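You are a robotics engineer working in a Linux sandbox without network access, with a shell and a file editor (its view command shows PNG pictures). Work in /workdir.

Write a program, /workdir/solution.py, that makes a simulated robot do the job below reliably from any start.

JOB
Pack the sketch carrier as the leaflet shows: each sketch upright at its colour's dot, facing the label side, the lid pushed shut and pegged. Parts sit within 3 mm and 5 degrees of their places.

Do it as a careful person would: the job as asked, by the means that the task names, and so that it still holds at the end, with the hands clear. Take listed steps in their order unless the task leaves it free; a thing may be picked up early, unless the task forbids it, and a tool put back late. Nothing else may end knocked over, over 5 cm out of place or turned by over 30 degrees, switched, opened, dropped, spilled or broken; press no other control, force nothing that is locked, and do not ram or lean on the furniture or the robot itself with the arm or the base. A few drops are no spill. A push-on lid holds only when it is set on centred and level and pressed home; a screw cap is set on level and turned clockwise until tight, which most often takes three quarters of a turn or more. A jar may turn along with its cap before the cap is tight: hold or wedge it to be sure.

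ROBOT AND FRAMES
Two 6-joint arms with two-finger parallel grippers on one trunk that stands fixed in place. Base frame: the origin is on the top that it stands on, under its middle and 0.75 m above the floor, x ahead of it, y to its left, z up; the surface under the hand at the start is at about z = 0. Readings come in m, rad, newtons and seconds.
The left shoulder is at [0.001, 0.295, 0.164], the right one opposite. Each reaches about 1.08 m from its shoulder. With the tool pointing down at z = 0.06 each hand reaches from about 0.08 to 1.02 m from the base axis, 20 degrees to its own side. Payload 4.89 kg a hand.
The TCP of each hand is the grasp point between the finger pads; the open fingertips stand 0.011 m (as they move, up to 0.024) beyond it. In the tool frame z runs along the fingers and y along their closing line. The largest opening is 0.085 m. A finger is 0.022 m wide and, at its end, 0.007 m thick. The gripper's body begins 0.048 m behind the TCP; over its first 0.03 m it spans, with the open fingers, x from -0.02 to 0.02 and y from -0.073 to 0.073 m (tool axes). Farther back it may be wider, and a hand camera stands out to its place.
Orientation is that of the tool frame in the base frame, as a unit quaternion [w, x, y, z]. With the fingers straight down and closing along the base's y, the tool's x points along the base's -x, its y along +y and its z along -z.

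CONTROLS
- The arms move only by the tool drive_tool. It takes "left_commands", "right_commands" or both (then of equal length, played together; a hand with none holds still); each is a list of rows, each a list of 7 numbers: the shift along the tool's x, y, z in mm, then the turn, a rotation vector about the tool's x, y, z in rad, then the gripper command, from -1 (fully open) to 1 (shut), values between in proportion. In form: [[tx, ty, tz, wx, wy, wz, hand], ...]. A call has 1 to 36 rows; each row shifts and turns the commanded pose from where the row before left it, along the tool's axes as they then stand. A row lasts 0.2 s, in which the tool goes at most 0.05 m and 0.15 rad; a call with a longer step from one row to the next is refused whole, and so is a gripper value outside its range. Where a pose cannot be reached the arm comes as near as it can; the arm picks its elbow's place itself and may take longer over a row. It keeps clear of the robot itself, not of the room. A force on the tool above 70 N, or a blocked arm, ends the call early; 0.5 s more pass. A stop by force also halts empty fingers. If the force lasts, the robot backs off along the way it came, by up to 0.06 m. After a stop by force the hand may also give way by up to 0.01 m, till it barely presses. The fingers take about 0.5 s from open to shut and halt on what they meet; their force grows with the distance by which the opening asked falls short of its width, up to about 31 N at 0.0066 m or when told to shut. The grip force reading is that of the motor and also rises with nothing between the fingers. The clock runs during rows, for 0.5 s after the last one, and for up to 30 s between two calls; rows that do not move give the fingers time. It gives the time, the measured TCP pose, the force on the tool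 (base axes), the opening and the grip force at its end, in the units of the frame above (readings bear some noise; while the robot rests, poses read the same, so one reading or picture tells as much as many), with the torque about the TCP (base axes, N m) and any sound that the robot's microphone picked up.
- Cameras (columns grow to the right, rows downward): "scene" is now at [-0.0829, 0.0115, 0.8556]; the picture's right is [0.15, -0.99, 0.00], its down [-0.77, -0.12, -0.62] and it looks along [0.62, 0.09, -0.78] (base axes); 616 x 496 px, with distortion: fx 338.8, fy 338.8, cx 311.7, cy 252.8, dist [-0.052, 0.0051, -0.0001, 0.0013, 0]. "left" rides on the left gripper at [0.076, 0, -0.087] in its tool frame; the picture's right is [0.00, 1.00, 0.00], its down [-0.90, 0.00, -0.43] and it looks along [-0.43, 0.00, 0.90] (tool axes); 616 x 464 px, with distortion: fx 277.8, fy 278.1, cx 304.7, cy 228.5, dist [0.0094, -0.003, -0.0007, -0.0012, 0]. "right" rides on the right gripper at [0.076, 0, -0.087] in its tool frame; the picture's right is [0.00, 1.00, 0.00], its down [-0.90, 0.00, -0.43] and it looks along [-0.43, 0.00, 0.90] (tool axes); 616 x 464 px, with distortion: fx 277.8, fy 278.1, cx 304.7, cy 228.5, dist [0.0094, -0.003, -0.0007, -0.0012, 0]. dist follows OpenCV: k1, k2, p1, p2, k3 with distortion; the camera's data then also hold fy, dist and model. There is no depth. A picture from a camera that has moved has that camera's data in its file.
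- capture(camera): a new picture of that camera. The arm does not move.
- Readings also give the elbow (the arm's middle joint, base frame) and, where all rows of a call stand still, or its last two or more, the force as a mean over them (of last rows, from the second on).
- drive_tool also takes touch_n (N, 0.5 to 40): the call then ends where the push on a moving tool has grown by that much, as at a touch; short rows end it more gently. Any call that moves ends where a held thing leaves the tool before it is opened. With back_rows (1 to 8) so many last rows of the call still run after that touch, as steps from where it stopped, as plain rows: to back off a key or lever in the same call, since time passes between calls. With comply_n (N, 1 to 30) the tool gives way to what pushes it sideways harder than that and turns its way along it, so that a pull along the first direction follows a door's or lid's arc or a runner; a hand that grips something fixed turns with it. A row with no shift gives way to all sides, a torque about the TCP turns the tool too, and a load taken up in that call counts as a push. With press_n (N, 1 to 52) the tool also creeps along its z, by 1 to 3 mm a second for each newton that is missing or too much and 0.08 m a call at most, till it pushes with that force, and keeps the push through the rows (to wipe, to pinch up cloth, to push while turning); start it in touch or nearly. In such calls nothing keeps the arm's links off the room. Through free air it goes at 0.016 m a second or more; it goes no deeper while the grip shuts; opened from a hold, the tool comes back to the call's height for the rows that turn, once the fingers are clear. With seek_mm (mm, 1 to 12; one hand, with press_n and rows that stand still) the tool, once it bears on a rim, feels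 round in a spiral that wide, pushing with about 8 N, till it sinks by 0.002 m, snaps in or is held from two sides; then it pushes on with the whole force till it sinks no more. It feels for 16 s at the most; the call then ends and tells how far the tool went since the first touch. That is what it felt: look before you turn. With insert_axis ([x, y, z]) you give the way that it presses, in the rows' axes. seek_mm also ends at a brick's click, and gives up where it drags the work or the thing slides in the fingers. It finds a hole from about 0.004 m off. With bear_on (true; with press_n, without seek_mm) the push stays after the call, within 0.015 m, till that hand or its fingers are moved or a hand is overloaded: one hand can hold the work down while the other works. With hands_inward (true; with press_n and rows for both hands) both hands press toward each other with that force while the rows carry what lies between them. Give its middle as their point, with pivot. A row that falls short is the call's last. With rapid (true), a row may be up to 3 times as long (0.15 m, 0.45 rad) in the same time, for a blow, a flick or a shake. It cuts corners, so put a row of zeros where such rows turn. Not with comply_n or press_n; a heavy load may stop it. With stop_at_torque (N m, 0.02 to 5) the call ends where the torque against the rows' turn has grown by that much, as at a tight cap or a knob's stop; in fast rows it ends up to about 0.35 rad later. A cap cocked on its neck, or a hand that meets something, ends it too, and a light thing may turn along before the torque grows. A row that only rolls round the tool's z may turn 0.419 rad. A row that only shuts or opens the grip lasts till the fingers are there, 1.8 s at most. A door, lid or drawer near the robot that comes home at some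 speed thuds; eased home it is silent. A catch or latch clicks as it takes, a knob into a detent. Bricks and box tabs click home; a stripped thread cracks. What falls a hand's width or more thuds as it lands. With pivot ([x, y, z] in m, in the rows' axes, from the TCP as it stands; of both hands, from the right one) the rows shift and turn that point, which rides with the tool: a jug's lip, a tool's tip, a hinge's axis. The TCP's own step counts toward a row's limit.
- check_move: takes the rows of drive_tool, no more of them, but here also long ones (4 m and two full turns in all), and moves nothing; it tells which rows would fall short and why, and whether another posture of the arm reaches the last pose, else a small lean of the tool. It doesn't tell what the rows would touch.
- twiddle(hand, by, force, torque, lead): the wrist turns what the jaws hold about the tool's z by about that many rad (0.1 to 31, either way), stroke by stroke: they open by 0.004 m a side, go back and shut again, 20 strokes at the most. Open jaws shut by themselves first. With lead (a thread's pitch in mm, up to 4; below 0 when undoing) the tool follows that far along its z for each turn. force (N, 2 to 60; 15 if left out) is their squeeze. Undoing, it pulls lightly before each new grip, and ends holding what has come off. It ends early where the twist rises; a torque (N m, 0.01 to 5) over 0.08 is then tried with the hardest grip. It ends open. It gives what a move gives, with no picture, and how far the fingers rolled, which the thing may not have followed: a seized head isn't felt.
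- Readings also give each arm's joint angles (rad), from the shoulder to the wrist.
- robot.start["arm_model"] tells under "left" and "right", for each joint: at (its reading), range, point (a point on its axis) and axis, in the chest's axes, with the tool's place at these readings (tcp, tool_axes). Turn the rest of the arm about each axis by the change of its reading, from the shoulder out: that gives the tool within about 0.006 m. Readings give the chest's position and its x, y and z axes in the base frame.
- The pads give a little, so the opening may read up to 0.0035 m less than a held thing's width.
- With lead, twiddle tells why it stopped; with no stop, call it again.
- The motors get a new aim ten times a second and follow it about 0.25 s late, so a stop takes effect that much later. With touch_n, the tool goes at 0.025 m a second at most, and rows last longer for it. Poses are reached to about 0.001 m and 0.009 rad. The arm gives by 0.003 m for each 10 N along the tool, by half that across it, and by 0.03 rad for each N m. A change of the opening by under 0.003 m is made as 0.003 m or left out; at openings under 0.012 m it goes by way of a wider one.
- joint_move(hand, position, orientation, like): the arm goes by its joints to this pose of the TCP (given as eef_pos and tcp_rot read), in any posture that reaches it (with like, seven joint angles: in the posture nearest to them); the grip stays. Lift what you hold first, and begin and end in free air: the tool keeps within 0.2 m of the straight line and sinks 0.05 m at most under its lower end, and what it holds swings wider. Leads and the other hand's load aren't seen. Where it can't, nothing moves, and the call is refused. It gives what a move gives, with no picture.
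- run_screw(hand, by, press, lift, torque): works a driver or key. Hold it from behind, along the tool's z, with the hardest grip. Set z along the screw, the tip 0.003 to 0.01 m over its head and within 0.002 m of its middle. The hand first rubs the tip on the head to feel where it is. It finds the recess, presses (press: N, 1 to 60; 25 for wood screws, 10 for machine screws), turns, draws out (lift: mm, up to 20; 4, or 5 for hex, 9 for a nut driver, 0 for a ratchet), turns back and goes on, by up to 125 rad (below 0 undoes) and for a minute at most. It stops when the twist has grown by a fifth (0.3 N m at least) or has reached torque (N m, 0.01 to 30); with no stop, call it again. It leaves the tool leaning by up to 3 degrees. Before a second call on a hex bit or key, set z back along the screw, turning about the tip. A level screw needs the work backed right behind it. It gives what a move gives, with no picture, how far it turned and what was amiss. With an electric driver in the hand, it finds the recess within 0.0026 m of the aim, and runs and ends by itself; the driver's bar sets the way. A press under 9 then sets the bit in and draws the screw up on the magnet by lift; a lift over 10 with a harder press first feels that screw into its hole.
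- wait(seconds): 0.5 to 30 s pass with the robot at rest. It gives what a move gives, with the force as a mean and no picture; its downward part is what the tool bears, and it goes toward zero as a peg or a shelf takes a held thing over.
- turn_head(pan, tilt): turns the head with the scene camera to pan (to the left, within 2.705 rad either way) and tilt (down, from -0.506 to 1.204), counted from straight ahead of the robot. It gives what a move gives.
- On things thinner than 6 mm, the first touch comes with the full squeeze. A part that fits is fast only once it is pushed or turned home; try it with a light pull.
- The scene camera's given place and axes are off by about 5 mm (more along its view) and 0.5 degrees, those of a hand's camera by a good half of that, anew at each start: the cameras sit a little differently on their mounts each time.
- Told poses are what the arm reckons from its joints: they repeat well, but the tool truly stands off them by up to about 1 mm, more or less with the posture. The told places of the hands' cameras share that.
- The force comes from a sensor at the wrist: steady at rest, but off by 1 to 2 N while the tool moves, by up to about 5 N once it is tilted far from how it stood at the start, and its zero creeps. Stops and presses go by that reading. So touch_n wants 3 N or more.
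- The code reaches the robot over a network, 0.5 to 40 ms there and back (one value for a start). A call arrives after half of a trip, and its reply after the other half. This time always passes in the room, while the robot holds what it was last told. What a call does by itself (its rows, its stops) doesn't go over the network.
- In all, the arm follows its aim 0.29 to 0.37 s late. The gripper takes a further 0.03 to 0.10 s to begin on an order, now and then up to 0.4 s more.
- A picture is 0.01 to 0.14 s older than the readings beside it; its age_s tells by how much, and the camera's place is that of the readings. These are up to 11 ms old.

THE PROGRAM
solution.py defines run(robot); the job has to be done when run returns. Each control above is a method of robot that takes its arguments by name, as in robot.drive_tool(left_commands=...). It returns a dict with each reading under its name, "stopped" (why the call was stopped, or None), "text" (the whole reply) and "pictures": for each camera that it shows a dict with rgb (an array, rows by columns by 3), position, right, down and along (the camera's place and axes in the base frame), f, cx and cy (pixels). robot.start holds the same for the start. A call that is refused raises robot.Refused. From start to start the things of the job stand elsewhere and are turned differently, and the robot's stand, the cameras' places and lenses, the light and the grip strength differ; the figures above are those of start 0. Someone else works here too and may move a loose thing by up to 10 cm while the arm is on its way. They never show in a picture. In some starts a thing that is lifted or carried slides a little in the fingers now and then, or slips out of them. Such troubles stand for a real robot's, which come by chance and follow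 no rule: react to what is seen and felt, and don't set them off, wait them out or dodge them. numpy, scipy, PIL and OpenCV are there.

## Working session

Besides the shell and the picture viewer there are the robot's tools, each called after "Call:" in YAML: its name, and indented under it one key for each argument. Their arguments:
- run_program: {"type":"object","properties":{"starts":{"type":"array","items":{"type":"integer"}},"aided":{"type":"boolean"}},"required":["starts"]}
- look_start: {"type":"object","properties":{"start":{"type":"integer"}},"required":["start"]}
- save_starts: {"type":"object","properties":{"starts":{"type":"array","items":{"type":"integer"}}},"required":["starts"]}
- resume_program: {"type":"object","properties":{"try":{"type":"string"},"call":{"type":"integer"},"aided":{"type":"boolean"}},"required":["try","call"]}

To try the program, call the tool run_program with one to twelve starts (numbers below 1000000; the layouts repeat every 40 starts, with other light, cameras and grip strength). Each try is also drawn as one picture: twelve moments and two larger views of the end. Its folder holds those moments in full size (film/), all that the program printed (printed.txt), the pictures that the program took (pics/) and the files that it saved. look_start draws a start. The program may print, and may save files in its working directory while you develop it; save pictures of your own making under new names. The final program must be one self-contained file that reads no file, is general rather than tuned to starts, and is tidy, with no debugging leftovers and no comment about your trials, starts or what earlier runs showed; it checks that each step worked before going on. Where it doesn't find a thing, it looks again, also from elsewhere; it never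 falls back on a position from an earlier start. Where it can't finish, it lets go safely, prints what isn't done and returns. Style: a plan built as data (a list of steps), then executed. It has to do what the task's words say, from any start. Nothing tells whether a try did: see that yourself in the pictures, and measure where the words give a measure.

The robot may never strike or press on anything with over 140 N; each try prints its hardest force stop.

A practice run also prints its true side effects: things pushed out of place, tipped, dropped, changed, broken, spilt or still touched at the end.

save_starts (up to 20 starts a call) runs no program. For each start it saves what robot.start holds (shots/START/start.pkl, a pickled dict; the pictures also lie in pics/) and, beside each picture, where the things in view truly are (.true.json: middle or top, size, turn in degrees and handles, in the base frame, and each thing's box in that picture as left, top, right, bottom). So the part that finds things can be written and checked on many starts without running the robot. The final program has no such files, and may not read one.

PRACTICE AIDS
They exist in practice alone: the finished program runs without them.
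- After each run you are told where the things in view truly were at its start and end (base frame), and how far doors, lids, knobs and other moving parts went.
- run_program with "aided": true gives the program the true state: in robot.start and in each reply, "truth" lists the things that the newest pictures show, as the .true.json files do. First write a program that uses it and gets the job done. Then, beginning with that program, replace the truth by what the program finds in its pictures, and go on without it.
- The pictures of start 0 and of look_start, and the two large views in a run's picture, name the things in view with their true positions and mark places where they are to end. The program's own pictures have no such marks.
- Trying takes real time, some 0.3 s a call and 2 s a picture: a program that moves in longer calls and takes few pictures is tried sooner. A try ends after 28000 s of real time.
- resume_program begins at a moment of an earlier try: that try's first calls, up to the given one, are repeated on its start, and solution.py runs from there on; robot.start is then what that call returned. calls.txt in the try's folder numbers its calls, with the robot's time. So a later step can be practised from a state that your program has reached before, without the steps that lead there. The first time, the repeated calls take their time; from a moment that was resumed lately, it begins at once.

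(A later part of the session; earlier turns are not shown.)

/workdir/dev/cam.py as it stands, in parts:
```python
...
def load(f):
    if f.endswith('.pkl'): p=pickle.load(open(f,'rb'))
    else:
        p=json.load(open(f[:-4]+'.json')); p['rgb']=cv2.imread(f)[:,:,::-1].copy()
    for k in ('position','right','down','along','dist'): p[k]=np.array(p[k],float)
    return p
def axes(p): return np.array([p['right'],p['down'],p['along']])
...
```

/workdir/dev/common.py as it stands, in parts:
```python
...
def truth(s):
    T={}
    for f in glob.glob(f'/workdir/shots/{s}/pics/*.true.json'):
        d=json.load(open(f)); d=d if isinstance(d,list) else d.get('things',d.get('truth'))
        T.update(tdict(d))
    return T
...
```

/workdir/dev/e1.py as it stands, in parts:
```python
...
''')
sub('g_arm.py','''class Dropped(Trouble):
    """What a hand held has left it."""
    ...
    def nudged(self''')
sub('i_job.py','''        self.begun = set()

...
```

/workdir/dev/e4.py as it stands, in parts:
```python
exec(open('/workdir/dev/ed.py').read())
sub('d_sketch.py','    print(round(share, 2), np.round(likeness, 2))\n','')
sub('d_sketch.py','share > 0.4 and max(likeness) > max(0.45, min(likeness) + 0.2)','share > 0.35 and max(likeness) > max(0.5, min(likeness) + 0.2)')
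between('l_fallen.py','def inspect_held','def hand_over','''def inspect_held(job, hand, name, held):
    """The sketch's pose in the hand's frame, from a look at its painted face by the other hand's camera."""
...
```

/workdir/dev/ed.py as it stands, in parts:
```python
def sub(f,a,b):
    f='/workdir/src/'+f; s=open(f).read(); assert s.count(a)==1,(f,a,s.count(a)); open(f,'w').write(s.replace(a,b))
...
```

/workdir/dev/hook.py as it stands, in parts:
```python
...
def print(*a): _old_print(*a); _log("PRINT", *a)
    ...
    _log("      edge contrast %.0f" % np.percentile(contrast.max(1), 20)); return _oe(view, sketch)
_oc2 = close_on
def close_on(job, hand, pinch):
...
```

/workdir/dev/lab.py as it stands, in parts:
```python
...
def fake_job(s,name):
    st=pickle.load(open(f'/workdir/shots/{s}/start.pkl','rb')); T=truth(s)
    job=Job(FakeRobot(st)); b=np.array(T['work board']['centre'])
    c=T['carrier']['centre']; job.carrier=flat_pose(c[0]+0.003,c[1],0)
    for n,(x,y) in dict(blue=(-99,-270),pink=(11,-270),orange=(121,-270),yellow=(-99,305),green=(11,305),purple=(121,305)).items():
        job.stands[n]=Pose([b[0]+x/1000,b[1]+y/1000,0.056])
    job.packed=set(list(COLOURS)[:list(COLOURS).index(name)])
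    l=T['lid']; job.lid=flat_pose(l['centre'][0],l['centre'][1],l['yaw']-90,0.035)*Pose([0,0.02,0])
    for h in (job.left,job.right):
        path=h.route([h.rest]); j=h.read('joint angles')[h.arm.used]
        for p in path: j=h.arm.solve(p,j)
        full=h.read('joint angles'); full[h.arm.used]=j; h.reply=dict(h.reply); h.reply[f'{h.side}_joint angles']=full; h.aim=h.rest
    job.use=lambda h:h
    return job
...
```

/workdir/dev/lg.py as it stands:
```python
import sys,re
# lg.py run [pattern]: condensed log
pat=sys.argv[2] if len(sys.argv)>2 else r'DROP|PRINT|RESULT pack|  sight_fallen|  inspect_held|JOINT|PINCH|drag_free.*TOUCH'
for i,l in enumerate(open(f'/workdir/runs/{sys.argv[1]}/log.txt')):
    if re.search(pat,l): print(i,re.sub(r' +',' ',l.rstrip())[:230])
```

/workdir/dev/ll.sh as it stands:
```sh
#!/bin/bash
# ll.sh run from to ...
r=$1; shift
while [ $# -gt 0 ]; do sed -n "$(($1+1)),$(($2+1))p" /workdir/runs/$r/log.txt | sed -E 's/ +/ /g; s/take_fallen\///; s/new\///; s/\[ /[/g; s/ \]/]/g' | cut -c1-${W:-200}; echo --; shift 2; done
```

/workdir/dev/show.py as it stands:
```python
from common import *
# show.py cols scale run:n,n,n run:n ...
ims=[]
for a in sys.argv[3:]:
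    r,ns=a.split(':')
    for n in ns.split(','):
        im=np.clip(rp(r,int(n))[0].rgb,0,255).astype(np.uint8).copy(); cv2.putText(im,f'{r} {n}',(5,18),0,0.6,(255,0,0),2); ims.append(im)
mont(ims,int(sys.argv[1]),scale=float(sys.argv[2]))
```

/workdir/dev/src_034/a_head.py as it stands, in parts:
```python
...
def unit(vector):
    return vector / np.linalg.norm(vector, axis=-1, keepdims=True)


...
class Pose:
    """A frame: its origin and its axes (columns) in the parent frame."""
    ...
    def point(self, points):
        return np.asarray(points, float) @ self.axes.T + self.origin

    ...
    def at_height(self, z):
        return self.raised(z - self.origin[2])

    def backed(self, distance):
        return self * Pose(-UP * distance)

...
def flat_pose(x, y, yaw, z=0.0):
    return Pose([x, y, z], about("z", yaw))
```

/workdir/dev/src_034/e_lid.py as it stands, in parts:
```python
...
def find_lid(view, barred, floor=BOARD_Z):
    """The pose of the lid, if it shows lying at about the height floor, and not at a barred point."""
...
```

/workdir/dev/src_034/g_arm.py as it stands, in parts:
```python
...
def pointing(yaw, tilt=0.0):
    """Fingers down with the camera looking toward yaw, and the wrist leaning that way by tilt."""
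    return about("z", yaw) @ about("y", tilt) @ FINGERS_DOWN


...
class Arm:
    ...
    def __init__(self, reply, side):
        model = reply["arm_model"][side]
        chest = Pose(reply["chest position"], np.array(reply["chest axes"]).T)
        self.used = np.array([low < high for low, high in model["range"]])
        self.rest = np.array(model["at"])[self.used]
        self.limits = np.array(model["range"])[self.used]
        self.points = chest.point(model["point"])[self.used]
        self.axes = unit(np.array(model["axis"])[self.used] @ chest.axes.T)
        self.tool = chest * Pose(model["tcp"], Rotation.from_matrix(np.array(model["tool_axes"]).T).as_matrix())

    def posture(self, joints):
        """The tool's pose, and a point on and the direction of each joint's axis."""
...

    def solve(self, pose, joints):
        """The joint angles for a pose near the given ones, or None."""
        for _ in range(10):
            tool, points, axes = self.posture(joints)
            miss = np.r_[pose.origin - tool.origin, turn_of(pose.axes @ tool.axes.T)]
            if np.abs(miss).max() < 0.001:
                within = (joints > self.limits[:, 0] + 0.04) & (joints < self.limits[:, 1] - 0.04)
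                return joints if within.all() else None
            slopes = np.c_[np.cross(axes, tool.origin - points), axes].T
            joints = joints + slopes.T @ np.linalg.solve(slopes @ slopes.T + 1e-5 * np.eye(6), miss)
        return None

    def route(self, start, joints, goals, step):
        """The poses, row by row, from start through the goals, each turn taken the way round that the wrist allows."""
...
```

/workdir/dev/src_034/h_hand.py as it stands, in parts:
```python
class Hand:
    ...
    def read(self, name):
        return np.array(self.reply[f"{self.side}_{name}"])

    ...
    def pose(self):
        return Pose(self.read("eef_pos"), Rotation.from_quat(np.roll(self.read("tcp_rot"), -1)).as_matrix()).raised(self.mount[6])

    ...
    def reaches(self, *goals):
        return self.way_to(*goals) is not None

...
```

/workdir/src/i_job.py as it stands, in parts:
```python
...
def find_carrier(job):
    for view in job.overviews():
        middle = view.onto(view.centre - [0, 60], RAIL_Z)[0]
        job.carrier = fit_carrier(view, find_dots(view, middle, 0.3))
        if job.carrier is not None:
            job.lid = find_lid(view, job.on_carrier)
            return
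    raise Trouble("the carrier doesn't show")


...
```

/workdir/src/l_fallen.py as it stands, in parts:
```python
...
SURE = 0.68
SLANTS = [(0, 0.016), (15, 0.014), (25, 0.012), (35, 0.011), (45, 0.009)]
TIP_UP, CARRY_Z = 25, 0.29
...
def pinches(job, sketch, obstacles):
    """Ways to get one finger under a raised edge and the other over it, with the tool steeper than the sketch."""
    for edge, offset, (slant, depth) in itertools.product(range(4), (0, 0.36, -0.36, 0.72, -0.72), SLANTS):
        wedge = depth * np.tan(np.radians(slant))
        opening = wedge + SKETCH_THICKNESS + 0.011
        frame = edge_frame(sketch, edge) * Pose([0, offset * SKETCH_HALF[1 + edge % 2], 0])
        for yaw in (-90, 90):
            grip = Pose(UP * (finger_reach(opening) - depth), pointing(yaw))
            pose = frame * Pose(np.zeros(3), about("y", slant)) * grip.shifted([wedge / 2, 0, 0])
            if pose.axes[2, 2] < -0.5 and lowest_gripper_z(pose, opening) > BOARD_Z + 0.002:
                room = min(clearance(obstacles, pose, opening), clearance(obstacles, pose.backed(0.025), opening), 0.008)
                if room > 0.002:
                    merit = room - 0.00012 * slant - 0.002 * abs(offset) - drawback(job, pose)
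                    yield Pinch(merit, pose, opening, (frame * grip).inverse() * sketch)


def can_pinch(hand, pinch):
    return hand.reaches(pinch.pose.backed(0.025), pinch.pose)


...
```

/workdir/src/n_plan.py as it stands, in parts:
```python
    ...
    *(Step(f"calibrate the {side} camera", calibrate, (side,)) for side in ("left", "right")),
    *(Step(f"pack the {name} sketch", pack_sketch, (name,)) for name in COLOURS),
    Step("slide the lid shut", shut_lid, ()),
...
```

```bash
cd /workdir; for s in 2 6 13 5; do echo "## $s"; python3 dev/lg.py 035_start$s 'DROP|PRINT.*: [^i]|PRINT.*: it|RESULT pack|  sight_fallen|JOINT|PINCH|drag_free.*TOUCH|tip_up .*TOUCH' | sed -E 's/pack the //; s/ e\[.*//' | cut -c1-110; done
```

```text
## 2
52 DROP pink (9, 12)
111  sight_fallen [ 463.4 -144.3 24.1] y90.3 t76.4,0.8
112  PINCH right merit 5.0 open 19.6 back [ 5.7 -77.9 62.4]
167 RESULT pink sketch True
181 DROP yellow (13, 16)
208  sight_fallen [541.2 103.5 73.9] y88.5 t22.4,67.6
210  PINCH right merit 6.6 open 14.0 back [ -1.1 -38. 92.5]
256 RESULT yellow sketch True
270 DROP blue (8, 11)
298  sight_fallen [ 527.3 -214.1 29.9] y-0.3 t76.8,12.0
299  PINCH right merit 2.6 open 23.0 back [-46.5 29.2 83.6]
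345 RESULT blue sketch True
358 DROP green (9, 12)
385  sight_fallen [448.4 230.7 12.1] y138.2 t89.6,-0.3
390  610.5 r pinch_fallen/tip_up_and_pinch/tip_up [443.5 215.4 9.6]
393  PINCH left merit 1.9 open 23.0 back [24.3 73. 63.9]
437 RESULT green sketch True
450 DROP orange (9, 12)
487  sight_fallen [ 501.6 -141.6 24.9] y94.5 t78.8,-11.2
488  PINCH right merit -3.0 open 21.7 back [ 6.5 -69. 72.1]
530 RESULT orange sketch True
543 DROP purple (12, 15)
570  sight_fallen [420.6 155.4 12.3] y45.9 t89.5,-0.3
572  913.2 l pinch_fallen/drag_free [431. 166.2 27.7]
585  sight_fallen [437.9 171.6 12.6] y39.5 t89.6,-0.3
627  991.1 l pinch_fallen/drag_free [449.4 181.1 28. ]
640  sight_fallen [449. 195.3 12.5] y130.1 t89.9,0.1
642 1025.8 l pinch_fallen/drag_free [439.3 206.8 28. ]
645 PRINT purple sketch: there is no room for the fingers round it
671  sight_fallen [453.5 190.1 12.4] y100.1 t89.7,0.0
673 1072.4 l pinch_fallen/drag_free [450.9 204.9 27.9]
686  sight_fallen [450.3 213. 12.2] y106.0 t89.8,0.0
691 1124.5 r pinch_fallen/tip_up_and_pinch/tip_up [464.9 219.7 9.7]
694  PINCH left merit 4.5 open 17.8 back [-4.3 76.7 64. ]
751 RESULT purple sketch True
## 6
52 DROP pink (8, 11)
119  sight_fallen [ 561.9 -158.3 55.8] y-179.9 t2.8,0.1
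120  PINCH right merit 8.0 open 14.0 back [ 4.9 0.1 99.9]
179 RESULT pink sketch True
193 DROP yellow (9, 12)
220  sight_fallen [526.4 228.9 12.9] y-103.7 t89.8,0.2
224 PRINT yellow sketch: stopped in row 36 (right hand): the arm was blocked (upper arm on something outside);
250  sight_fallen [526.2 228.9 13. ] y-82.5 t89.8,0.2
255  404.6 r pinch_fallen/tip_up_and_pinch/tip_up [536.2 216.2 10.4]
258  PINCH left merit 1.2 open 21.7 back [-46.6 71.4 52.3]
306 RESULT yellow sketch True
319 DROP blue (6, 9)
356 RESULT blue sketch True
370 DROP green (13, 16)
397  sight_fallen [494.7 206.8 15. ] y134.4 t89.2,0.6
402  675.1 r pinch_fallen/tip_up_and_pinch/tip_up [487.6 192.5 12.6]
405  PINCH left merit 0.3 open 23.0 back [34.6 68.9 63.7]
412 PRINT green sketch: it slipped out of the left hand
440  sight_fallen [502.2 206. 14.1] y-126.8 t89.7,0.3
443  761.3 l pinch_fallen/tip_up_and_pinch/tip_up [509.1 220.5 11.6]
446  PINCH right merit -1.5 open 19.6 back [63.8 -5.2 76.8]
454 PRINT green sketch: the right hand cannot reach there
460 RESULT green sketch False
473 DROP orange (8, 11)
504  sight_fallen [ 560.2 -145.3 25.5] y96.3 t78.2,-11.8
505  PINCH right merit 3.6 open 19.6 back [ 9.9 -79.5 59.9]
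547 RESULT orange sketch True
560 DROP purple (13, 16)
587  sight_fallen [502.3 158.7 15.9] y-153.8 t89.6,0.3
589  994.2 l pinch_fallen/drag_free [488.9 152.1 31.3]
605  sight_fallen [512.6 180.5 15.7] y13.5 t89.9,-0.1
608 1039.5 l pinch_fallen/tip_up_and_pinch/tip_up [505.6 165.9 13.2]
611  PINCH right merit -1.9 open 17.8 back [ 52.4 -56. 64.2]
618 PRINT purple sketch: it slipped out of the right hand
646  sight_fallen [507.3 185.8 15.8] y-164.5 t89.9,0.1
648 1110.9 l pinch_fallen/drag_free [492.8 181.8 31.3]
661  sight_fallen [517.8 189. 15.7] y102.0 t89.9,-0.1
675 1171.6 r pinch_fallen/tip_up_and_pinch/tip_up [524.7 203.5 13.2]
678 PRINT purple sketch: it doesn't tip up
680 RESULT purple sketch False
725 PRINT green sketch: it doesn't show
770 PRINT green sketch: it doesn't show
815 PRINT green sketch: it doesn't show
817 RESULT green sketch False
843  sight_fallen [526.2 179. 15.9] y132.6 t89.8,-0.0
845 1408.2 l pinch_fallen/drag_free [516. 190. 31.3]
858  sight_fallen [507.2 199.7 16. ] y173.8 t89.7,0.2
868 1456.1 l pinch_fallen/drag_free [492.2 201.4 31.4]
881  sight_fallen [515.5 198.6 15.9] y119.3 t89.7,-0.1
891 1500.0 l pinch_fallen/drag_free [508.1 211.7 31.3]
894 PRINT purple sketch: there is no room for the fingers round it
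920  sight_fallen [503.7 192.8 15.9] y177.3 t89.8,0.1
931 1559.2 l pinch_fallen/drag_free [488.7 193.5 31.3]
944  sight_fallen [514.2 192.6 15.9] y166.9 t89.8,0.1
955 1601.9 l pinch_fallen/drag_free [499.6 196. 31.4]
968  sight_fallen [521.9 190.9 15.8] y130.4 t89.8,-0.0
978 1643.6 l pinch_fallen/drag_free [512.2 202.4 31.2]
981 PRINT purple sketch: there is no room for the fingers round it
1007  sight_fallen [541.2 186.8 17.5] y-28.7 t85.3,-1.3
1026 1715.3 l pinch_fallen/tip_up_and_pinch/tip_up [535.7 171.5 14.9]
1029 PRINT purple sketch: it doesn't tip up
1031 RESULT purple sketch False
1032 PRINT Not done: green sketch; pack the purple sketch; take the hands away
## 13
52 DROP pink (8, 11)
111  sight_fallen [616.5 -88.6 67.6] y179.5 t1.8,11.2
112  PINCH right merit 8.0 open 14.0 back [ 3.2 19.5 98. ]
171 RESULT pink sketch True
185 DROP yellow (9, 12)
212  sight_fallen [585.3 275.5 15. ] y177.9 t86.7,0.2
223  328.6 r pinch_fallen/tip_up_and_pinch/tip_up [590.3 290.6 12.7]
226 PRINT yellow sketch: it doesn't tip up
258  sight_fallen [579.4 275.3 14.8] y177.3 t87.1,-0.2
263  398.5 r pinch_fallen/tip_up_and_pinch/tip_up [585. 260.4 12.6]
266  PINCH left merit 1.9 open 23.0 back [-34.5 70.2 62.3]
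272 PRINT yellow sketch: it slipped out of the right hand
277 RESULT yellow sketch False
290 DROP blue (9, 12)
318  sight_fallen [473.1 -84.7 12.9] y46.4 t89.7,0.3
319 PRINT blue sketch: there is no room for the fingers round it
346  sight_fallen [473.1 -84.6 12.7] y42.3 t89.6,0.3
347 PRINT blue sketch: there is no room for the fingers round it
349 RESULT blue sketch False
362 DROP green (12, 15)
398 RESULT green sketch True
412 DROP orange (8, 11)
440  sight_fallen [ 627.6 -107. 27.7] y7.1 t70.1,0.1
441  PINCH right merit 1.1 open 23.0 back [-42.1 -5.6 90.5]
447 PRINT orange sketch: it slipped out of the right hand
476  sight_fallen [ 595.7 -101.1 26.2] y101.1 t78.3,-11.6
477  PINCH right merit 2.3 open 21.7 back [ 10.7 -67.8 72.7]
545 RESULT orange sketch True
558 DROP purple (11, 14)
585  sight_fallen [542.6 212.6 15.3] y-156.6 t89.8,0.1
590  956.3 r pinch_fallen/tip_up_and_pinch/tip_up [547.1 197.1 12.7]
593  PINCH left merit 0.8 open 19.6 back [63.8 -5.9 76.8]
656 RESULT purple sketch True
682  sight_fallen [564.5 252.8 12.4] y151.9 t89.8,0.1
689 1149.5 r pinch_fallen/tip_up_and_pinch/tip_up [568.2 237.1 9.9]
692  PINCH left merit -6.6 open 19.6 back [63.4 -9. 76.8]
759 RESULT yellow sketch True
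786  sight_fallen [473.3 -84.7 12.7] y58.2 t89.8,0.2
787 PRINT blue sketch: there is no room for the fingers round it
814  sight_fallen [473.2 -84.8 13. ] y43.3 t89.7,0.2
815 PRINT blue sketch: there is no room for the fingers round it
842  sight_fallen [473.2 -84.8 12.7] y58.4 t89.6,0.3
843 PRINT blue sketch: there is no room for the fingers round it
845 RESULT blue sketch False
846 PRINT Not done: blue sketch; take the hands away
## 5
52 DROP pink (8, 11)
111  sight_fallen [ 514.3 -146. 23.7] y178.6 t76.3,-0.3
112  PINCH right merit -1.4 open 23.0 back [52. 0. 85.4]
181 RESULT pink sketch True
195 DROP yellow (8, 11)
222  sight_fallen [510.5 295.6 23.3] y-179.6 t76.4,-0.0
223  PINCH left merit -1.6 open 23.0 back [52.1 0.2 85.4]
282 RESULT yellow sketch True
296 DROP blue (8, 11)
324  sight_fallen [ 520.8 -145.6 23.4] y173.9 t75.4,-0.1
326  492.2 r pinch_fallen/drag_free [ 506.4 -144. 35.2]
339  sight_fallen [ 530.9 -146.4 24.7] y172.1 t73.7,-0.4
341  528.6 r pinch_fallen/drag_free [ 516.8 -144.4 36.1]
354  sight_fallen [ 532.9 -179.2 25.9] y173.5 t72.0,-0.3
356  561.0 r pinch_fallen/drag_free [ 519. -177.6 36.9]
359 PRINT blue sketch: there is no room for the fingers round it
386  sight_fallen [ 528.3 -197.2 25. ] y177.9 t73.2,-0.1
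388  617.2 r pinch_fallen/drag_free [ 514.2 -196.7 36.3]
401  sight_fallen [ 526.3 -212.8 24.6] y-179.9 t73.9,-0.1
402  PINCH right merit -1.8 open 23.0 back [-20. -70.7 67.8]
448 RESULT blue sketch True
461 DROP green (12, 15)
488  sight_fallen [567.3 279.7 26.5] y-88.2 t80.6,-9.4
489  PINCH left merit 0.6 open 23.0 back [-7.2 57.8 81.3]
535 RESULT green sketch True
548 DROP orange (11, 14)
585  sight_fallen None
621  sight_fallen None
627 PRINT orange sketch: it doesn't show
663  sight_fallen None
699  sight_fallen None
705 PRINT orange sketch: it doesn't show
707 RESULT orange sketch False
720 DROP purple (10, 13)
750  sight_fallen [526.6 193.2 14.7] y-176.5 t87.5,0.1
753 1248.7 l pinch_fallen/tip_up_and_pinch/tip_up [531.9 208.1 12.5]
756  PINCH right merit -1.2 open 19.6 back [60.8 -0. 79.4]
758 PRINT purple sketch: stopped in row 33 (right hand): the arm was blocked (upper arm on something outside);
794  sight_fallen [520.3 193.1 12.1] y74.2 t89.8,-0.2
799 1357.3 r pinch_fallen/tip_up_and_pinch/tip_up [514.3 208.2 9.5]
802  PINCH left merit -1.0 open 23.0 back [29.7 71.1 63.8]
846 RESULT purple sketch True
883  sight_fallen None
919  sight_fallen [ 455.9 -126.3 45.6] y-89.4 t58.1,31.9
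920  PINCH right merit -1.4 open 23.0 back [ 71.1 -37.3 59.6]
978 RESULT orange sketch True
```

```bash
cd /workdir/dev; python3 - <<'E'
from common import *
R=[]
for s in range(40):
    if s==18: continue
    T=truth(s); l=T.get('leaflet'); c=T['carrier']['centre']
    if l: R.append([s,*(np.array(l['centre'])-c)[:2]*1000,l['yaw'],l['centre'][0]*1000,l['centre'][1]*1000])
R=np.array(R); print(l); print(R.min(0),R.max(0)); print(np.round(R[:,:4]).astype(int).tolist())
st=pickle.load(open('/workdir/shots/0/start.pkl','rb')); print(st['arm_model']['left'])
E
cd ..; for r in runs/0{15,17,30}_*; do n=$(grep -c "leaflet \[" $r/log.txt); [ $n -gt 1 ] && { echo "## $r"; grep -o "PIC [0-9]* [a-z]* [a-z_/]* .*leaflet \[[^;]*" $r/log.txt | sed -E 's/TRUTH.*leaflet/L/; s/ +/ /g' | cut -c1-110; }; done | head -70
```

```text
{'name': 'sketch carrier leaflet', 'centre': [0.185, -0.007, 0.133], 'size': [0.42, 0.193, 0.265], 'yaw': 91.0, 'tilt': 0, 'foot_top_z': [0.0, 0.265]}
[   0. -301.  -81.   80.  172. -142.] [  39. -246.  143.  103.  348.  184.]
[[0, -283, -26, 101], [1, -246, 128, 91], [2, -276, 60, 84], [3, -270, -16, 94], [5, -290, -7, 96], [6, -299, 42, 85], [8, -279, 30, 88], [9, -262, 48, 92], [10, -276, 19, 92], [11, -301, 23, 81], [12, -289, 67, 82], [13, -258, -81, 90], [14, -291, 80, 96], [15, -291, 24, 81], [17, -272, 140, 95], [19, -268, -7, 85], [20, -278, -48, 89], [21, -270, 143, 91], [22, -288, 93, 89], [23, -291, 46, 85], [24, -291, -56, 82], [25, -297, 8, 80], [26, -272, 138, 92], [27, -280, 96, 93], [28, -274, 28, 91], [29, -250, 23, 89], [30, -276, -63, 84], [31, -300, 23, 103], [32, -273, 15, 88], [33, -267, 53, 98], [34, -271, -23, 97], [35, -283, 68, 97], [36, -268, -1, 84], [37, -290, 23, 99], [38, -293, 25, 92], [39, -280, -13, 91]]
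{'at': [0.44122, 0.06074, 0.0, 1.39155, 1.45281, 1.5694, 0.44262], 'range': [[-2.96706, 2.96706], [-1.65806, 1.95477], [0.0, 0.0], [0.03491, 2.86234], [-1.15192, 4.76475], [-2.96706, 2.96706], [-3.05433, 3.05433]], 'point': [[0.06, 0.42, 0.0], [0.0011, 0.2952, 0.0], [0.0011, 0.2952, 0.0], [0.0804, 0.4026, 0.4242], [0.4323, 0.2364, 0.4706], [0.3781, 0.1216, 0.4706], [0.4685, 0.0787, 0.3707]], 'axis': [[0.0, 0.0, -1.0], [0.427, 0.9043, 0.0], [0.0, 0.0, 0.0], [0.427, 0.9043, 0.0], [-0.427, -0.9043, 0.0], [0.9043, -0.427, 0.0006], [0.0001, 0.0016, 1.0]], 'slides': [False, False, False, False, False, False, False], 'tcp': [0.4685, 0.0785, 0.2286], 'tool_axes': [[-1.0, -0.0014, 0.0001], [-0.0014, 1.0, -0.0016], [-0.0001, -0.0016, -1.0]]}
## runs/015_start11
PIC 1 left find_carrier/overviews/look L [214. -71. 133.] y81.0 t0
PIC 16 right insert_sketch/watch_carrier/look L [221. -74. 133.] y83.0 t0
PIC 32 right insert_sketch/watch_carrier/look L [231. -66. 133.] y84.0 t0
PIC 39 left slide_lid_in/watch_carrier/look L [233. -66. 133.] y85.0 t0
PIC 40 left lid_in_groove/watch_carrier/look L [234. -67. 133.] y85.0 t0
PIC 45 right insert_peg/watch_carrier/look L [239. -67. 133.] y86.0 t0
## runs/015_start14
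PIC 1 left find_carrier/overviews/look L [224. 86. 133.] y96.0 t0
PIC 36 left insert_sketch/watch_carrier/look L [232. 89. 133.] y93.0 t0
## runs/015_start7
PIC 2 left calibrate/watch_carrier/look L [178. 81. 133.] y91.0 t0
PIC 8 right calibrate/watch_carrier/look L [180. 82. 133.] y91.0 t0
PIC 19 left locate_sketch/sketch_seen_from/look L [181. 82. 133.] y90.0 t0
PIC 20 left insert_sketch/watch_carrier/look L [187. 84. 133.] y89.0 t0
PIC 28 left insert_sketch/watch_carrier/look L [192. 86. 133.] y87.0 t0
PIC 36 left insert_sketch/watch_carrier/look L [196. 87. 133.] y86.0 t0
## runs/017_start16
PIC 2 left calibrate/watch_carrier/look L [190. 90. 133.] y92.0 t0
PIC 28 left insert_sketch/watch_carrier/look L [191. 90. 133.] y92.0 t0
PIC 36 left insert_sketch/watch_carrier/look L [197. 92. 133.] y90.0 t0
## runs/017_start27
PIC 1 left find_carrier/overviews/look L [235. 152. 133.] y93.0 t0
PIC 19 left locate_sketch/sketch_seen_from/look L [237. 153. 133.] y93.0 t0
## runs/030_start38
PIC 2 left calibrate/watch_carrier L [172. 31. 133.] y92.0 t0
PIC 22 left insert_sketch/watch_carrier L [181. 31. 133.] y89.0 t0
PIC 32 left insert_sketch/watch_carrier L [185. 32. 133.] y88.0 t0
PIC 42 left insert_sketch/watch_carrier L [189. 32. 133.] y87.0 t0
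```

View /workdir/start0/pics/000_scene.png

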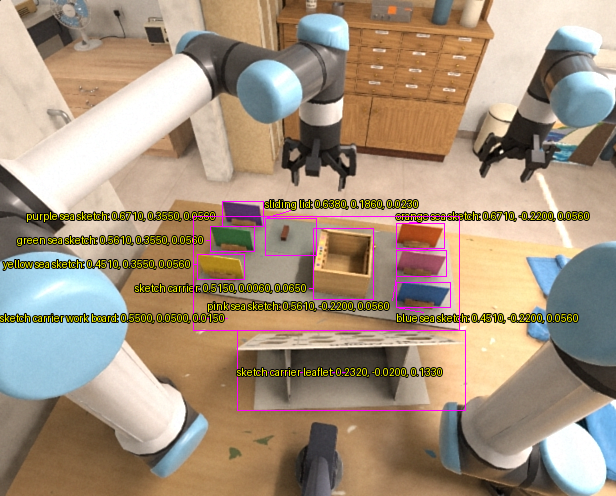

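```bash
cd /workdir/dev; cat > t_tube.py <<'E'
from lab import *
import re
def tube_of(h,pose):
    path=h.arm.route(h.rest,h.read('joint angles')[h.arm.used],[pose.at_height(0.24),pose],0.045)
    if path is None: return None
    j=h.read('joint angles')[h.arm.used]
    for p in path: j=h.arm.solve(p,j)
    _,P,A=h.arm.posture(j); e=P[2]-A[1]*((P[2]-P[1])@A[1])
    return np.linspace(P[1],e,40),j
def report(tag,s,side,pos,back):
    job=fake_job(s,'pink'); h=getattr(job,side); L=truth(s)['leaflet']; lp=flat_pose(*L['centre'][:2],L['yaw']-90)
    for yaw in (-90,0,90,180):
        z=-unit(np.array(back,float)); x=pointing(yaw)[:,0]; x=unit(x-z*(x@z)); r=tube_of(h,Pose(pos,np.c_[x,np.cross(z,x),z]))
        if r: break
    if not r: print(tag,'no route'); return
    t,j=r; top=lp.point([[0.02,y,0.265] for y in np.linspace(-0.21,0.21,30)])
    d=np.linalg.norm(t[:,None]-top,axis=2).min(); zone=(t[:,0]>job.carrier.origin[0]-0.29)&(np.abs(t[:,1])<0.22)
    print(tag,side,np.round(np.array(pos)*1000),'lift %.2f true %.0f zone z %.0f'%(j[1],d*1000,1000*t[zone,2].min(initial=9)))
for r in ['035_start2','035_start6','035_start13','035_start5']:
    L=open(f'../runs/{r}/log.txt').read().split('\n'); s=int(r.split('start')[1])
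    for i,l in enumerate(L):
        if 'PINCH' in l:
            b=[float(v) for v in l.split('[')[1].strip(' ]').split()]; m=next(m for m in L[i+1:] if 'close_on' in m)
            report(f"{r} {i} {'BLOCKED' if 'blocked' in m else ''}",s,l.split()[1],np.array([float(v) for v in m.split('[')[1].split(']')[0].split()])/1000,b)
report('blocked helper',6,'right',[0.53,0.24,0.07],[0.42,0,0.9])
for s in (9,13,38,1):
    c=np.array(truth(s)['carrier']['centre'])
    report(f'{s} slot',s,'right',c*[1,1,0]+[0.05,0,0.11],[0,0,1]); report(f'{s} slot',s,'left',c*[1,1,0]+[0.05,0,0.11],[0,0,1]); report(f'{s} peg',s,'right',c*[1,1,0]+[0.18,0.03,0.045],[0,0,1]); report(f'{s} lid',s,'left',c*[1,1,0]+[0.19,0.12,0.04],[0,0,1])
E
python3 t_tube.py; W=150 ./ll.sh 035_start6 221 224
```

```text
035_start2 112  right [ 468. -214.   60.] lift 0.22 true 163 zone z 9000
035_start2 210  right [573.  66. 162.] lift 0.45 true 176 zone z 9000
035_start2 299  right [ 457. -178.   78.] lift 0.22 true 221 zone z 9000
035_start2 393  left [454. 319.  67.] lift 0.24 true 93 zone z 9000
035_start2 488  right [ 542. -223.   66.] lift 0.31 true 161 zone z 9000
035_start2 694  left [402. 263.  75.] lift -0.05 true 111 zone z 9000
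035_start6 120  right [ 566. -158.  133.] lift 0.29 true 191 zone z 9000
035_start6 258  left [505. 317.  69.] lift 0.24 true 115 zone z 9000
035_start6 405  left [513. 293.  67.] lift 0.39 true 115 zone z 9000
035_start6 446  no route
035_start6 505  right [ 603. -229.   62.] lift 0.48 true 153 zone z 9000
035_start6 611  right [581. 173.  77.] lift 0.90 true 84 zone z 369
035_start13 112  right [619. -74. 144.] lift 0.52 true 239 zone z 9000
035_start13 266  left [563. 362.  68.] lift 0.28 true 214 zone z 9000
035_start13 441  right [568. -70.  80.] lift 0.40 true 270 zone z 9000
035_start13 477  right [ 577. -189.   68.] lift 0.40 true 200 zone z 9000
035_start13 593  left [594. 253.  84.] lift 0.68 true 176 zone z 9000
035_start13 692  left [618. 291.  82.] lift 0.71 true 167 zone z 9000
035_start5 112  right [ 575. -124.   70.] lift 0.65 true 141 zone z 9000
035_start5 223  left [571. 251.  70.] lift 0.55 true 115 zone z 9000
035_start5 402  right [ 548. -300.   63.] lift 0.27 true 157 zone z 9000
035_start5 489  left [526. 356.  71.] lift 0.18 true 127 zone z 9000
035_start5 756 BLOCKED no route
035_start5 802  left [532. 280.  68.] lift 0.40 true 120 zone z 9000
035_start5 920  right [ 526. -142.   71.] lift 0.65 true 131 zone z 9000
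blocked helper no route
9 slot right [615. -44. 110.] lift 0.52 true 243 zone z 9000
9 slot left [615. -44. 110.] lift 0.63 true 218 zone z 9000
9 peg right [745. -14.  45.] lift 0.87 true 141 zone z 411
9 lid left [755.  76.  40.] lift 0.82 true 133 zone z 416
13 slot right [615.  56. 110.] lift 0.65 true 226 zone z 9000
13 slot left [615.  56. 110.] lift 0.50 true 246 zone z 9000
13 peg right [745.  86.  45.] lift 1.02 true 106 zone z 364
13 lid left [755. 176.  40.] lift 0.74 true 163 zone z 9000
38 slot right [515.   6. 110.] lift 0.42 true 182 zone z 9000
38 slot left [515.   6. 110.] lift 0.40 true 149 zone z 9000
38 peg right [645.  36.  45.] lift 0.74 true 106 zone z 389
38 lid left [655. 126.  40.] lift 0.59 true 82 zone z 9000
1 slot right [615.  56. 110.] lift 0.65 true 298 zone z 9000
1 slot left [615.  56. 110.] lift 0.50 true 247 zone z 9000
1 peg right [745.  86.  45.] lift 1.02 true 163 zone z 364
1 lid left [755. 176.  40.] lift 0.74 true 156 zone z 9000
 320.9 l pinch_fallen/tip_up_and_pinch [543.9 218.3 70.5] e[0.1 -0.4 0.1] r[-0.1 -0. -0.1] F[1.6 -0.8 0.2] gap85.3 
 328.9 l pinch_fallen/tip_up_and_pinch/park [360. 340. 380.] e[0.2 0.5 0.2] r[0.1 -0.1 -0.] F[0.7 -0.2 1.1] gap85.3 
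 337.6 r pinch_fallen/tip_up_and_pinch [543.9 218.3 70.5] e[0.6 -6.1 52.4] r[5.6 -0.1 -0.1] F[-1.3 -0.6 0.5] gap85.3 stopped in row 36 (right hand): t
PRINT pack the yellow sketch: stopped in row 36 (right hand): the arm was blocked (upper arm on something outside); the commanded pose is now the meas
--
```

```bash
cd /workdir/dev; sed -i 's/\[pose.at_height(0.24),pose\]/[pose]/' t_tube.py; sed -i "s/\[0.53,0.24,0.07\],\[0.42,0,0.9\])/[0.544,0.218,0.07],[0.40,0.1,0.9]); report('034 blocked',23,'right',[0.595,0.094,0.08],[0.6,-0.1,0.77])/" t_tube.py; python3 t_tube.py | grep -i "blocked\|446\|611"; grep -n "tip_up " ../runs/035_start*/log.txt | grep " r " | awk 'NR%4==0' | sed -E 's/ +/ /g' | cut -c1-130
```

```text
035_start6 446  right [547. 157.  80.] lift 1.06 true 44 zone z 328
035_start6 611  right [581. 173.  77.] lift 0.90 true 84 zone z 369
035_start5 756 BLOCKED right [572. 148.  84.] lift 1.13 true 46 zone z 300
blocked helper right [544. 218.  70.] lift 1.14 true 41 zone z 318
034 blocked right [595.  94.  80.] lift 1.01 true 82 zone z 362
../runs/035_start13/log.txt:226: 334.0 r pinch_fallen/tip_up_and_pinch/tip_up [569. 290.4 45.2] e[-1.1 -1.8 -4.1] r[-0.4 0.7 0. ] 
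../runs/035_start13/log.txt:266: 403.7 r pinch_fallen/tip_up_and_pinch/tip_up [563.8 260.1 39.6] e[ 1. -0.7 4.4] r[-0.1 -0. -0.5] 
../runs/035_start13/log.txt:593: 961.5 r pinch_fallen/tip_up_and_pinch/tip_up [526.8 198.9 41.4] e[ 0.1 -0.4 1.1] r[ 0.1 0.1 -0.1]
../runs/035_start13/log.txt:692:1154.9 r pinch_fallen/tip_up_and_pinch/tip_up [548. 240. 38.8] e[ 0.7 -0.3 3. ] r[0.2 0.3 0.1] F[ 
../runs/035_start2/log.txt:393: 615.6 r pinch_fallen/tip_up_and_pinch/tip_up [463.7 217. 38.9] e[0.2 0.5 2.6] r[ 0.3 -0.5 0.2] F[-
../runs/035_start2/log.txt:694:1129.7 r pinch_fallen/tip_up_and_pinch/tip_up [466. 199.5 38.4] e[ 0.8 -0.1 3. ] r[-0.5 0.1 -0. ] F
../runs/035_start5/log.txt:802:1362.5 r pinch_fallen/tip_up_and_pinch/tip_up [534.6 208.3 39.5] e[-0. -0. 3.2] r[ 0.1 -0.6 0.2] F[
../runs/035_start6/log.txt:258: 410.0 r pinch_fallen/tip_up_and_pinch/tip_up [516.7 210.3 38.7] e[0.6 0.6 3.2] r[-0.4 0.2 -0.4] F[
../runs/035_start6/log.txt:405: 680.3 r pinch_fallen/tip_up_and_pinch/tip_up [507.6 191.1 39.5] e[0.7 0.4 0.6] r[ 0.1 -0.3 0.3] F[
../runs/035_start6/log.txt:678:1176.7 r pinch_fallen/tip_up_and_pinch/tip_up [538.5 188.8 41.7] e[ 1.1 -0.5 0.9] r[-0.4 -0.2 0.4] 
```

```bash
cd /workdir/dev; cat >> t_tube.py <<'E'
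print('helpers')
for s,p,b in [(13,(569,290,45),(-.42,0,.9)),(13,(590,290,28),(0,0,1)),(13,(564,260,40),(-.42,0,.9)),(13,(585,260,28),(0,0,1)),(13,(547,197,28),(0,0,1)),(13,(568,237,28),(0,0,1)),(2,(464,217,39),(.42,0,.9)),(2,(465,220,25),(0,0,1)),(5,(535,208,40),(.42,0,.9)),(6,(536,216,26),(0,0,1)),(6,(508,191,40),(.42,0,.9)),(6,(538,189,42),(.3,-.3,.9)),(23,(554,124,39),(.42,0,.9)),(23,(563,164,39),(.42,-.1,.9))]:
    report(f'{s}',s,'right',np.array(p)/1000,b)
E
python3 t_tube.py | sed -n '/helpers/,$p'; W=170 ./ll.sh 035_start6 405 412 446 454 611 618;  W=170 ./ll.sh 035_start13 223 226 266 276 441 447
```

```text
helpers
13 right [569. 290.  45.] lift 0.99 true 201 zone z 9000
13 right [590. 290.  28.] lift 1.16 true 111 zone z 9000
13 right [564. 260.  40.] lift 0.93 true 217 zone z 9000
13 right [585. 260.  28.] lift 1.06 true 142 zone z 9000
13 right [547. 197.  28.] lift 0.86 true 206 zone z 9000
13 right [568. 237.  28.] lift 0.97 true 173 zone z 9000
2 right [464. 217.  39.] lift 0.92 true 90 zone z 382
2 right [465. 220.  25.] lift 0.80 true 137 zone z 9000
5 right [535. 208.  40.] lift 1.04 true 90 zone z 358
6 right [536. 216.  26.] lift 0.88 true 123 zone z 9000
6 right [508. 191.  40.] lift 0.94 true 92 zone z 401
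6 right [538. 189.  42.] lift 0.82 true 114 zone z 446
23 right [554. 124.  39.] lift 0.90 true 130 zone z 9000
23 right [563. 164.  39.] lift 0.95 true 119 zone z 9000
 PINCH left merit 0.3 open 23.0 back [34.6 68.9 63.7]
 690.9 l tip_up_and_pinch/close_on/close_on [513. 293.1 67.2] e[2.3 -0.2 0.4] r[-0.2 -0.1 -0.3] F[4.2 -0.4 1.3] gap23.2 
 691.8 l close_on/close_on/reach_for [513. 293.1 67.2] e[0.9 0.9 0.6] r[-0.1 -0.3 -0.1] F[4.4 -0.2 1.8] gap23.2 
 693.5 l close_on/close_on/reach_for [504.4 275.9 51.3] e[0.8 0.2 0.8] r[-0.1 -0.3 -0.1] F[3.5 -0.5 1.5] gap23.2 
 695.1 l tip_up_and_pinch/close_on/close_on [504.4 275.9 51.3] e[0.8 0.2 0.8] r[-0.1 -0.3 -0.1] F[3.8 -0.8 1.3] gap0.0 
 696.8 r pinch_fallen/tip_up_and_pinch [530.7 190.1 95.3] e[-0.7 0.4 -0.3] r[0.1 -0. 0.2] F[-0.3 -1.8 0.3] gap85.3 
 703.4 r pinch_fallen/tip_up_and_pinch/park [360. -340. 380.] e[-0.5 1.1 0.6] r[0.2 -0.3 0.2] F[0.2 -1.4 0.4] gap85.3 
PRINT pack the green sketch: it slipped out of the left hand
--
 PINCH right merit -1.5 open 19.6 back [63.8 -5.2 76.8]
 771.7 r tip_up_and_pinch/close_on/close_on [546.6 157.2 80.2] e[-1. 1.2 0.9] r[-0.2 -0.1 0.3] F[-1.7 -1.5 0.9] gap20.0 
 772.5 r close_on/close_on/reach_for [546.6 157.2 80.2] e[-0.7 0.1 0.9] r[-0.1 -0.2 0.3] F[-1.1 -1. 0.9] gap20.0 
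 774.4 r close_on/close_on/reach_for [530.6 158.5 61.] e[-0.2 0.5 0.4] r[-0.2 -0.3 0.3] F[-1. -1.5 0.2] gap20.0 
 776.2 r tip_up_and_pinch/close_on/close_on [530.6 158.5 61.] e[-0.5 0.5 2.5] r[-0.3 0.7 0.2] F[-1.5 -1. 4.6] gap7.6 
 777.9 l pinch_fallen/tip_up_and_pinch [465.6 223.5 94.5] e[-0.6 0.2 -1.9] r[0. -0.2 0.3] F[0.1 0.5 1.8] gap85.3 
 785.1 l pinch_fallen/tip_up_and_pinch/park [360. 340. 380.] e[-0.5 0. -0.7] r[0. 0. -0.] F[0.6 0.1 1.2] gap85.3 
 776.2 r lift [530.6 158.5 290.] e[-0.5 0.5 -226.5] r[-0.3 0.7 0.2] F[-1.5 -1. 4.6] gap7.6 
PRINT pack the green sketch: the right hand cannot reach there
--
 PINCH right merit -1.9 open 17.8 back [52.4 -56. 64.2]
1049.9 r tip_up_and_pinch/close_on/close_on [581.1 173.1 76.8] e[-0.6 -0.1 -0.1] r[-0. -0. 0.2] F[-3.6 -1.9 -0.1] gap18.1 
1050.7 r close_on/close_on/reach_for [581.1 173.1 76.8] e[-0.7 -0.4 -0.2] r[-0. -0. 0.2] F[-3.3 -1.9 -0.4] gap18.1 
1052.6 r close_on/close_on/reach_for [568. 187.1 60.8] e[-0.7 -0.9 -0.1] r[-0. 0. 0.1] F[-2.9 -2.6 -0.7] gap18.1 
1054.3 r tip_up_and_pinch/close_on/close_on [568. 187.1 60.8] e[-0.7 -0.9 -0.1] r[-0. -0. 0.2] F[-3. -2.5 -0.5] gap0.0 
1055.9 l pinch_fallen/tip_up_and_pinch [475.9 197.7 96.] e[-0.7 -0.2 -0.6] r[0. 0. 0.] F[1.2 0.3 1.5] gap85.3 
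1059.7 l pinch_fallen/tip_up_and_pinch/park [360. 340. 380.] e[-0.8 -1. 0.1] r[-0.1 -0.2 -0.2] F[0.8 -0.7 0.9] gap85.3 
PRINT pack the purple sketch: it slipped out of the right hand
--
 328.6 r pinch_fallen/tip_up_and_pinch/tip_up [590.3 290.6 12.7] e[1.2 1.3 19.4] r[0.4 -0.4 -0.1] F[0.3 0.1 0.2] gap85.3 TOUCH 
 330.3 r pinch_fallen/tip_up_and_pinch/tip_up [584.3 290.5 26.8] e[0.5 -1.5 0.] r[-0.2 -0. -0.1] F[0.9 -0.5 3.1] gap85.3 
 334.0 r pinch_fallen/tip_up_and_pinch/tip_up [569. 290.4 45.2] e[-1.1 -1.8 -4.1] r[-0.4 0.7 0.] F[1.2 0.4 2.7] gap85.6 
PRINT pack the yellow sketch: it doesn't tip up
--
 PINCH left merit 1.9 open 23.0 back [-34.5 70.2 62.3]
 409.1 l tip_up_and_pinch/close_on/close_on [562.8 362.1 68.2] e[0.3 0.5 0.2] r[0.1 -0.1 0.3] F[-0.6 0.1 1.] gap22.7 
 410.0 l close_on/close_on/reach_for [562.8 362.1 68.2] e[0.3 0.6 0.2] r[0.3 -0.1 0.3] F[-0.8 0.1 0.8] gap22.7 
 411.7 l close_on/close_on/reach_for [571.4 344.5 52.7] e[-0. -0.3 0.4] r[0.3 -0.1 0.3] F[-1. 0.6 0.5] gap22.7 
 413.4 l tip_up_and_pinch/close_on/close_on [571.4 344.5 52.7] e[-0.1 0.5 0.4] r[-0.2 -0.2 0.] F[-1.5 2.9 0.5] gap10.5 
 414.6 r pinch_fallen/tip_up_and_pinch [538.1 259.5 95.8] e[11.4 -0.3 -27.7] r[-0.1 -0.1 -0.3] F[0.9 -0.3 0.5] gap85.3 stopped in row 3 (left hand): the held thing left t
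PRINT pack the yellow sketch: it slipped out of the right hand
 416.3 l clear_hands/clear/release [571.4 344.5 52.7] e[-0.1 -0. 0.3] r[0. 0. 0.2] F[-1.4 0.4 0.9] gap20.8 
 417.8 l clear_hands/clear/release [557.7 372.6 77.6] e[-0.2 0.2 0.9] r[-0.1 -0. 0.3] F[-0.8 -0.1 0.8] gap20.8 
 422.8 l clear_hands/clear/park [360. 340. 380.] e[0. -0.7 0.6] r[-0.2 0.1 0.1] F[-0.2 0.2 0.6] gap20.8 
 430.2 r clear_hands/clear/park [360. -340. 380.] e[-0.9 0.4 0.8] r[0.1 -0.1 0.2] F[-0.4 0.4 0.] gap85.3 
--
 PINCH right merit 1.1 open 23.0 back [-42.1 -5.6 90.5]
 673.4 r pinch_raised_edge/close_on/close_on [567.5 -69.5 80.3] e[-0.7 -0.1 -0.] r[-0.1 0.1 0.] F[1. -0.1 1.5] gap22.7 
 674.3 r close_on/close_on/reach_for [567.5 -69.5 80.3] e[0.2 -0.1 -0.3] r[-0.1 0.1 0.] F[1.1 0.2 1.5] gap22.7 
 676.2 r close_on/close_on/reach_for [578. -68.1 57.7] e[0.3 -0.2 -0.1] r[0. 0.2 -0.1] F[0.6 0.4 1.1] gap22.7 
 677.9 r pinch_raised_edge/close_on/close_on [578. -68.1 57.7] e[0.8 -0.2 1.9] r[0. -0.6 0.1] F[0.8 0.7 5.1] gap10.5 
 680.0 r lift [578. -68.1 290.] e[0.5 -0.5 -67.] r[-0. 0.2 0.] F[0.8 0.4 0.6] gap0.0 stopped in row 8 (right hand): the held thing left the tool; the commanded pose is no
PRINT pack the orange sketch: it slipped out of the right hand
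--
```

```bash
cd /workdir; W=130 dev/ll.sh 035_start6 58 72; grep -h "edge contrast" -A1 runs/035_*/log.txt | grep -v "^--" | paste - - | awk '{print $5,$3}' | sort -k1,1 -k2,2n | awk '{a[$1]=a[$1]" "$2} END{for(k in a)print k,a[k]}'; cd dev; python3 show.py 3 0.7 035_start6:15,16,18,19,20,21
```

```text
 edge contrast 4
 edge_shows False
 70.8 l locate_standing/sight_standing/park [360. 340. 380.] e[-0.9 -0.1 -1.2] r[-0.1 -0.1 0.2] F[0.6 0.2 0.8] gap85.3 
 73.9 r take_standing/locate_standing/sight_standing [470.9 -249.7 210.] e[0.3 -0.4 0.5] r[-0.1 -0.2 -0.] F[-0.4 -0.3 0.1] gap14.9
 PIC 18 right take_standing/locate_standing/sight_standing TRUTH 
 find_sketch None
 76.1 r take_standing/locate_standing/sight_standing [420.9 -249.7 210.] e[0.1 -0.6 -0.5] r[-0.1 -0.2 -0.1] F[-0.3 0.3 0.7] gap14.
 PIC 19 right take_standing/locate_standing/sight_standing TRUTH 
 find_sketch None
 78.4 r take_standing/locate_standing/sight_standing [470.9 -249.7 210.] e[0.5 -0.6 0.3] r[-0.1 -0.2 -0.] F[0.2 -0.5 0.6] gap14.9 
 PIC 20 right take_standing/locate_standing/sight_standing TRUTH 
 find_sketch None
 PIC 21 scene sketch_spots/pictures/scene TRUTH 
 spot_sketch yellow [444.2 351.7 56.]
 81.3 r locate_fallen/sight_standing/park [360. -340. 380.] e[0.6 0.5 -0.2] r[0. 0. -0.] F[-0.4 -0.6 -0.1] gap14.9 
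--
True  47 52 56 76 83 87 88 94 95 100 118 132 136 141 148 152 155 170 181 182 191
False  2 2 2 2 2 2 2 3 3 3 3 3 3 3 3 3 3 3 3 3 3 3 3 4 4 4 4 4 4 4 4 4 4 4 4 4 4 5 5 5 5 5 5 6 6
```

View /workdir/dev/m.png

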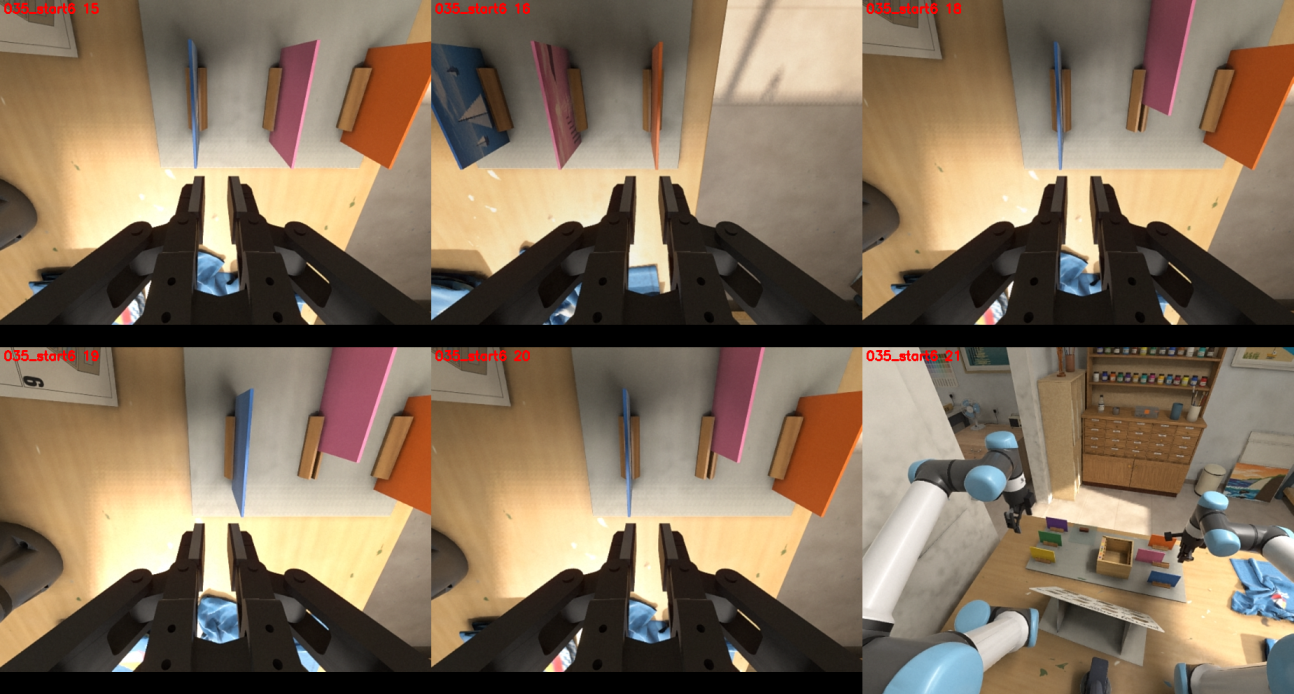

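```bash
cd /workdir; python3 - <<'E'
exec(open('dev/ed.py').read())
sub('g_arm.py','''Rotation.from_matrix(np.array(model["tool_axes"]).T).as_matrix())
''','''Rotation.from_matrix(np.array(model["tool_axes"]).T).as_matrix())
        self.leaflet_x = np.inf
''')
sub('g_arm.py','''                return joints if within.all() else None
''','''                return joints if within.all() and self.clears_leaflet(points, axes) else None
''')
sub('g_arm.py','''    def solve(self''','''    def clears_leaflet(self, points, axes):
        """Whether the upper arm stays above the leaflet, which stands between the shoulders from leaflet_x on."""
        upper_arm = points[2] - points[1]
        x, y, z = np.linspace(points[1], points[2] - axes[1] * (upper_arm @ axes[1]), 30).T
        return not np.any((x > self.leaflet_x) & (np.abs(y) < 0.22) & (z < 0.34))

    def solve(self''')
sub('i_job.py','''            job.lid = find_lid(view, job.on_carrier)
''','''            job.lid = find_lid(view, job.on_carrier)
            job.left.arm.leaflet_x = job.right.arm.leaflet_x = job.carrier.origin[0] - 0.29
''')
sub('l_fallen.py','''hand.reaches(pinch.pose.backed(0.025), pinch.pose)''','''hand.reaches(pinch.pose.backed(0.025), pinch.pose, pinch.pose.at_height(max(CARRY_Z, pinch.pose.origin[2] + 0.13)))''')
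sub('l_fallen.py','(35, 0.011), (45, 0.009)]','(35, 0.014), (35, 0.011), (45, 0.012), (45, 0.009)]')
sub('l_fallen.py','merit = room - 0.00012 * slant - 0.002','merit = room - 0.00006 * slant + 0.4 * (depth - 0.016) - 0.002')
E
python3 dev/build.py hook
```

```text
2013 lines
```

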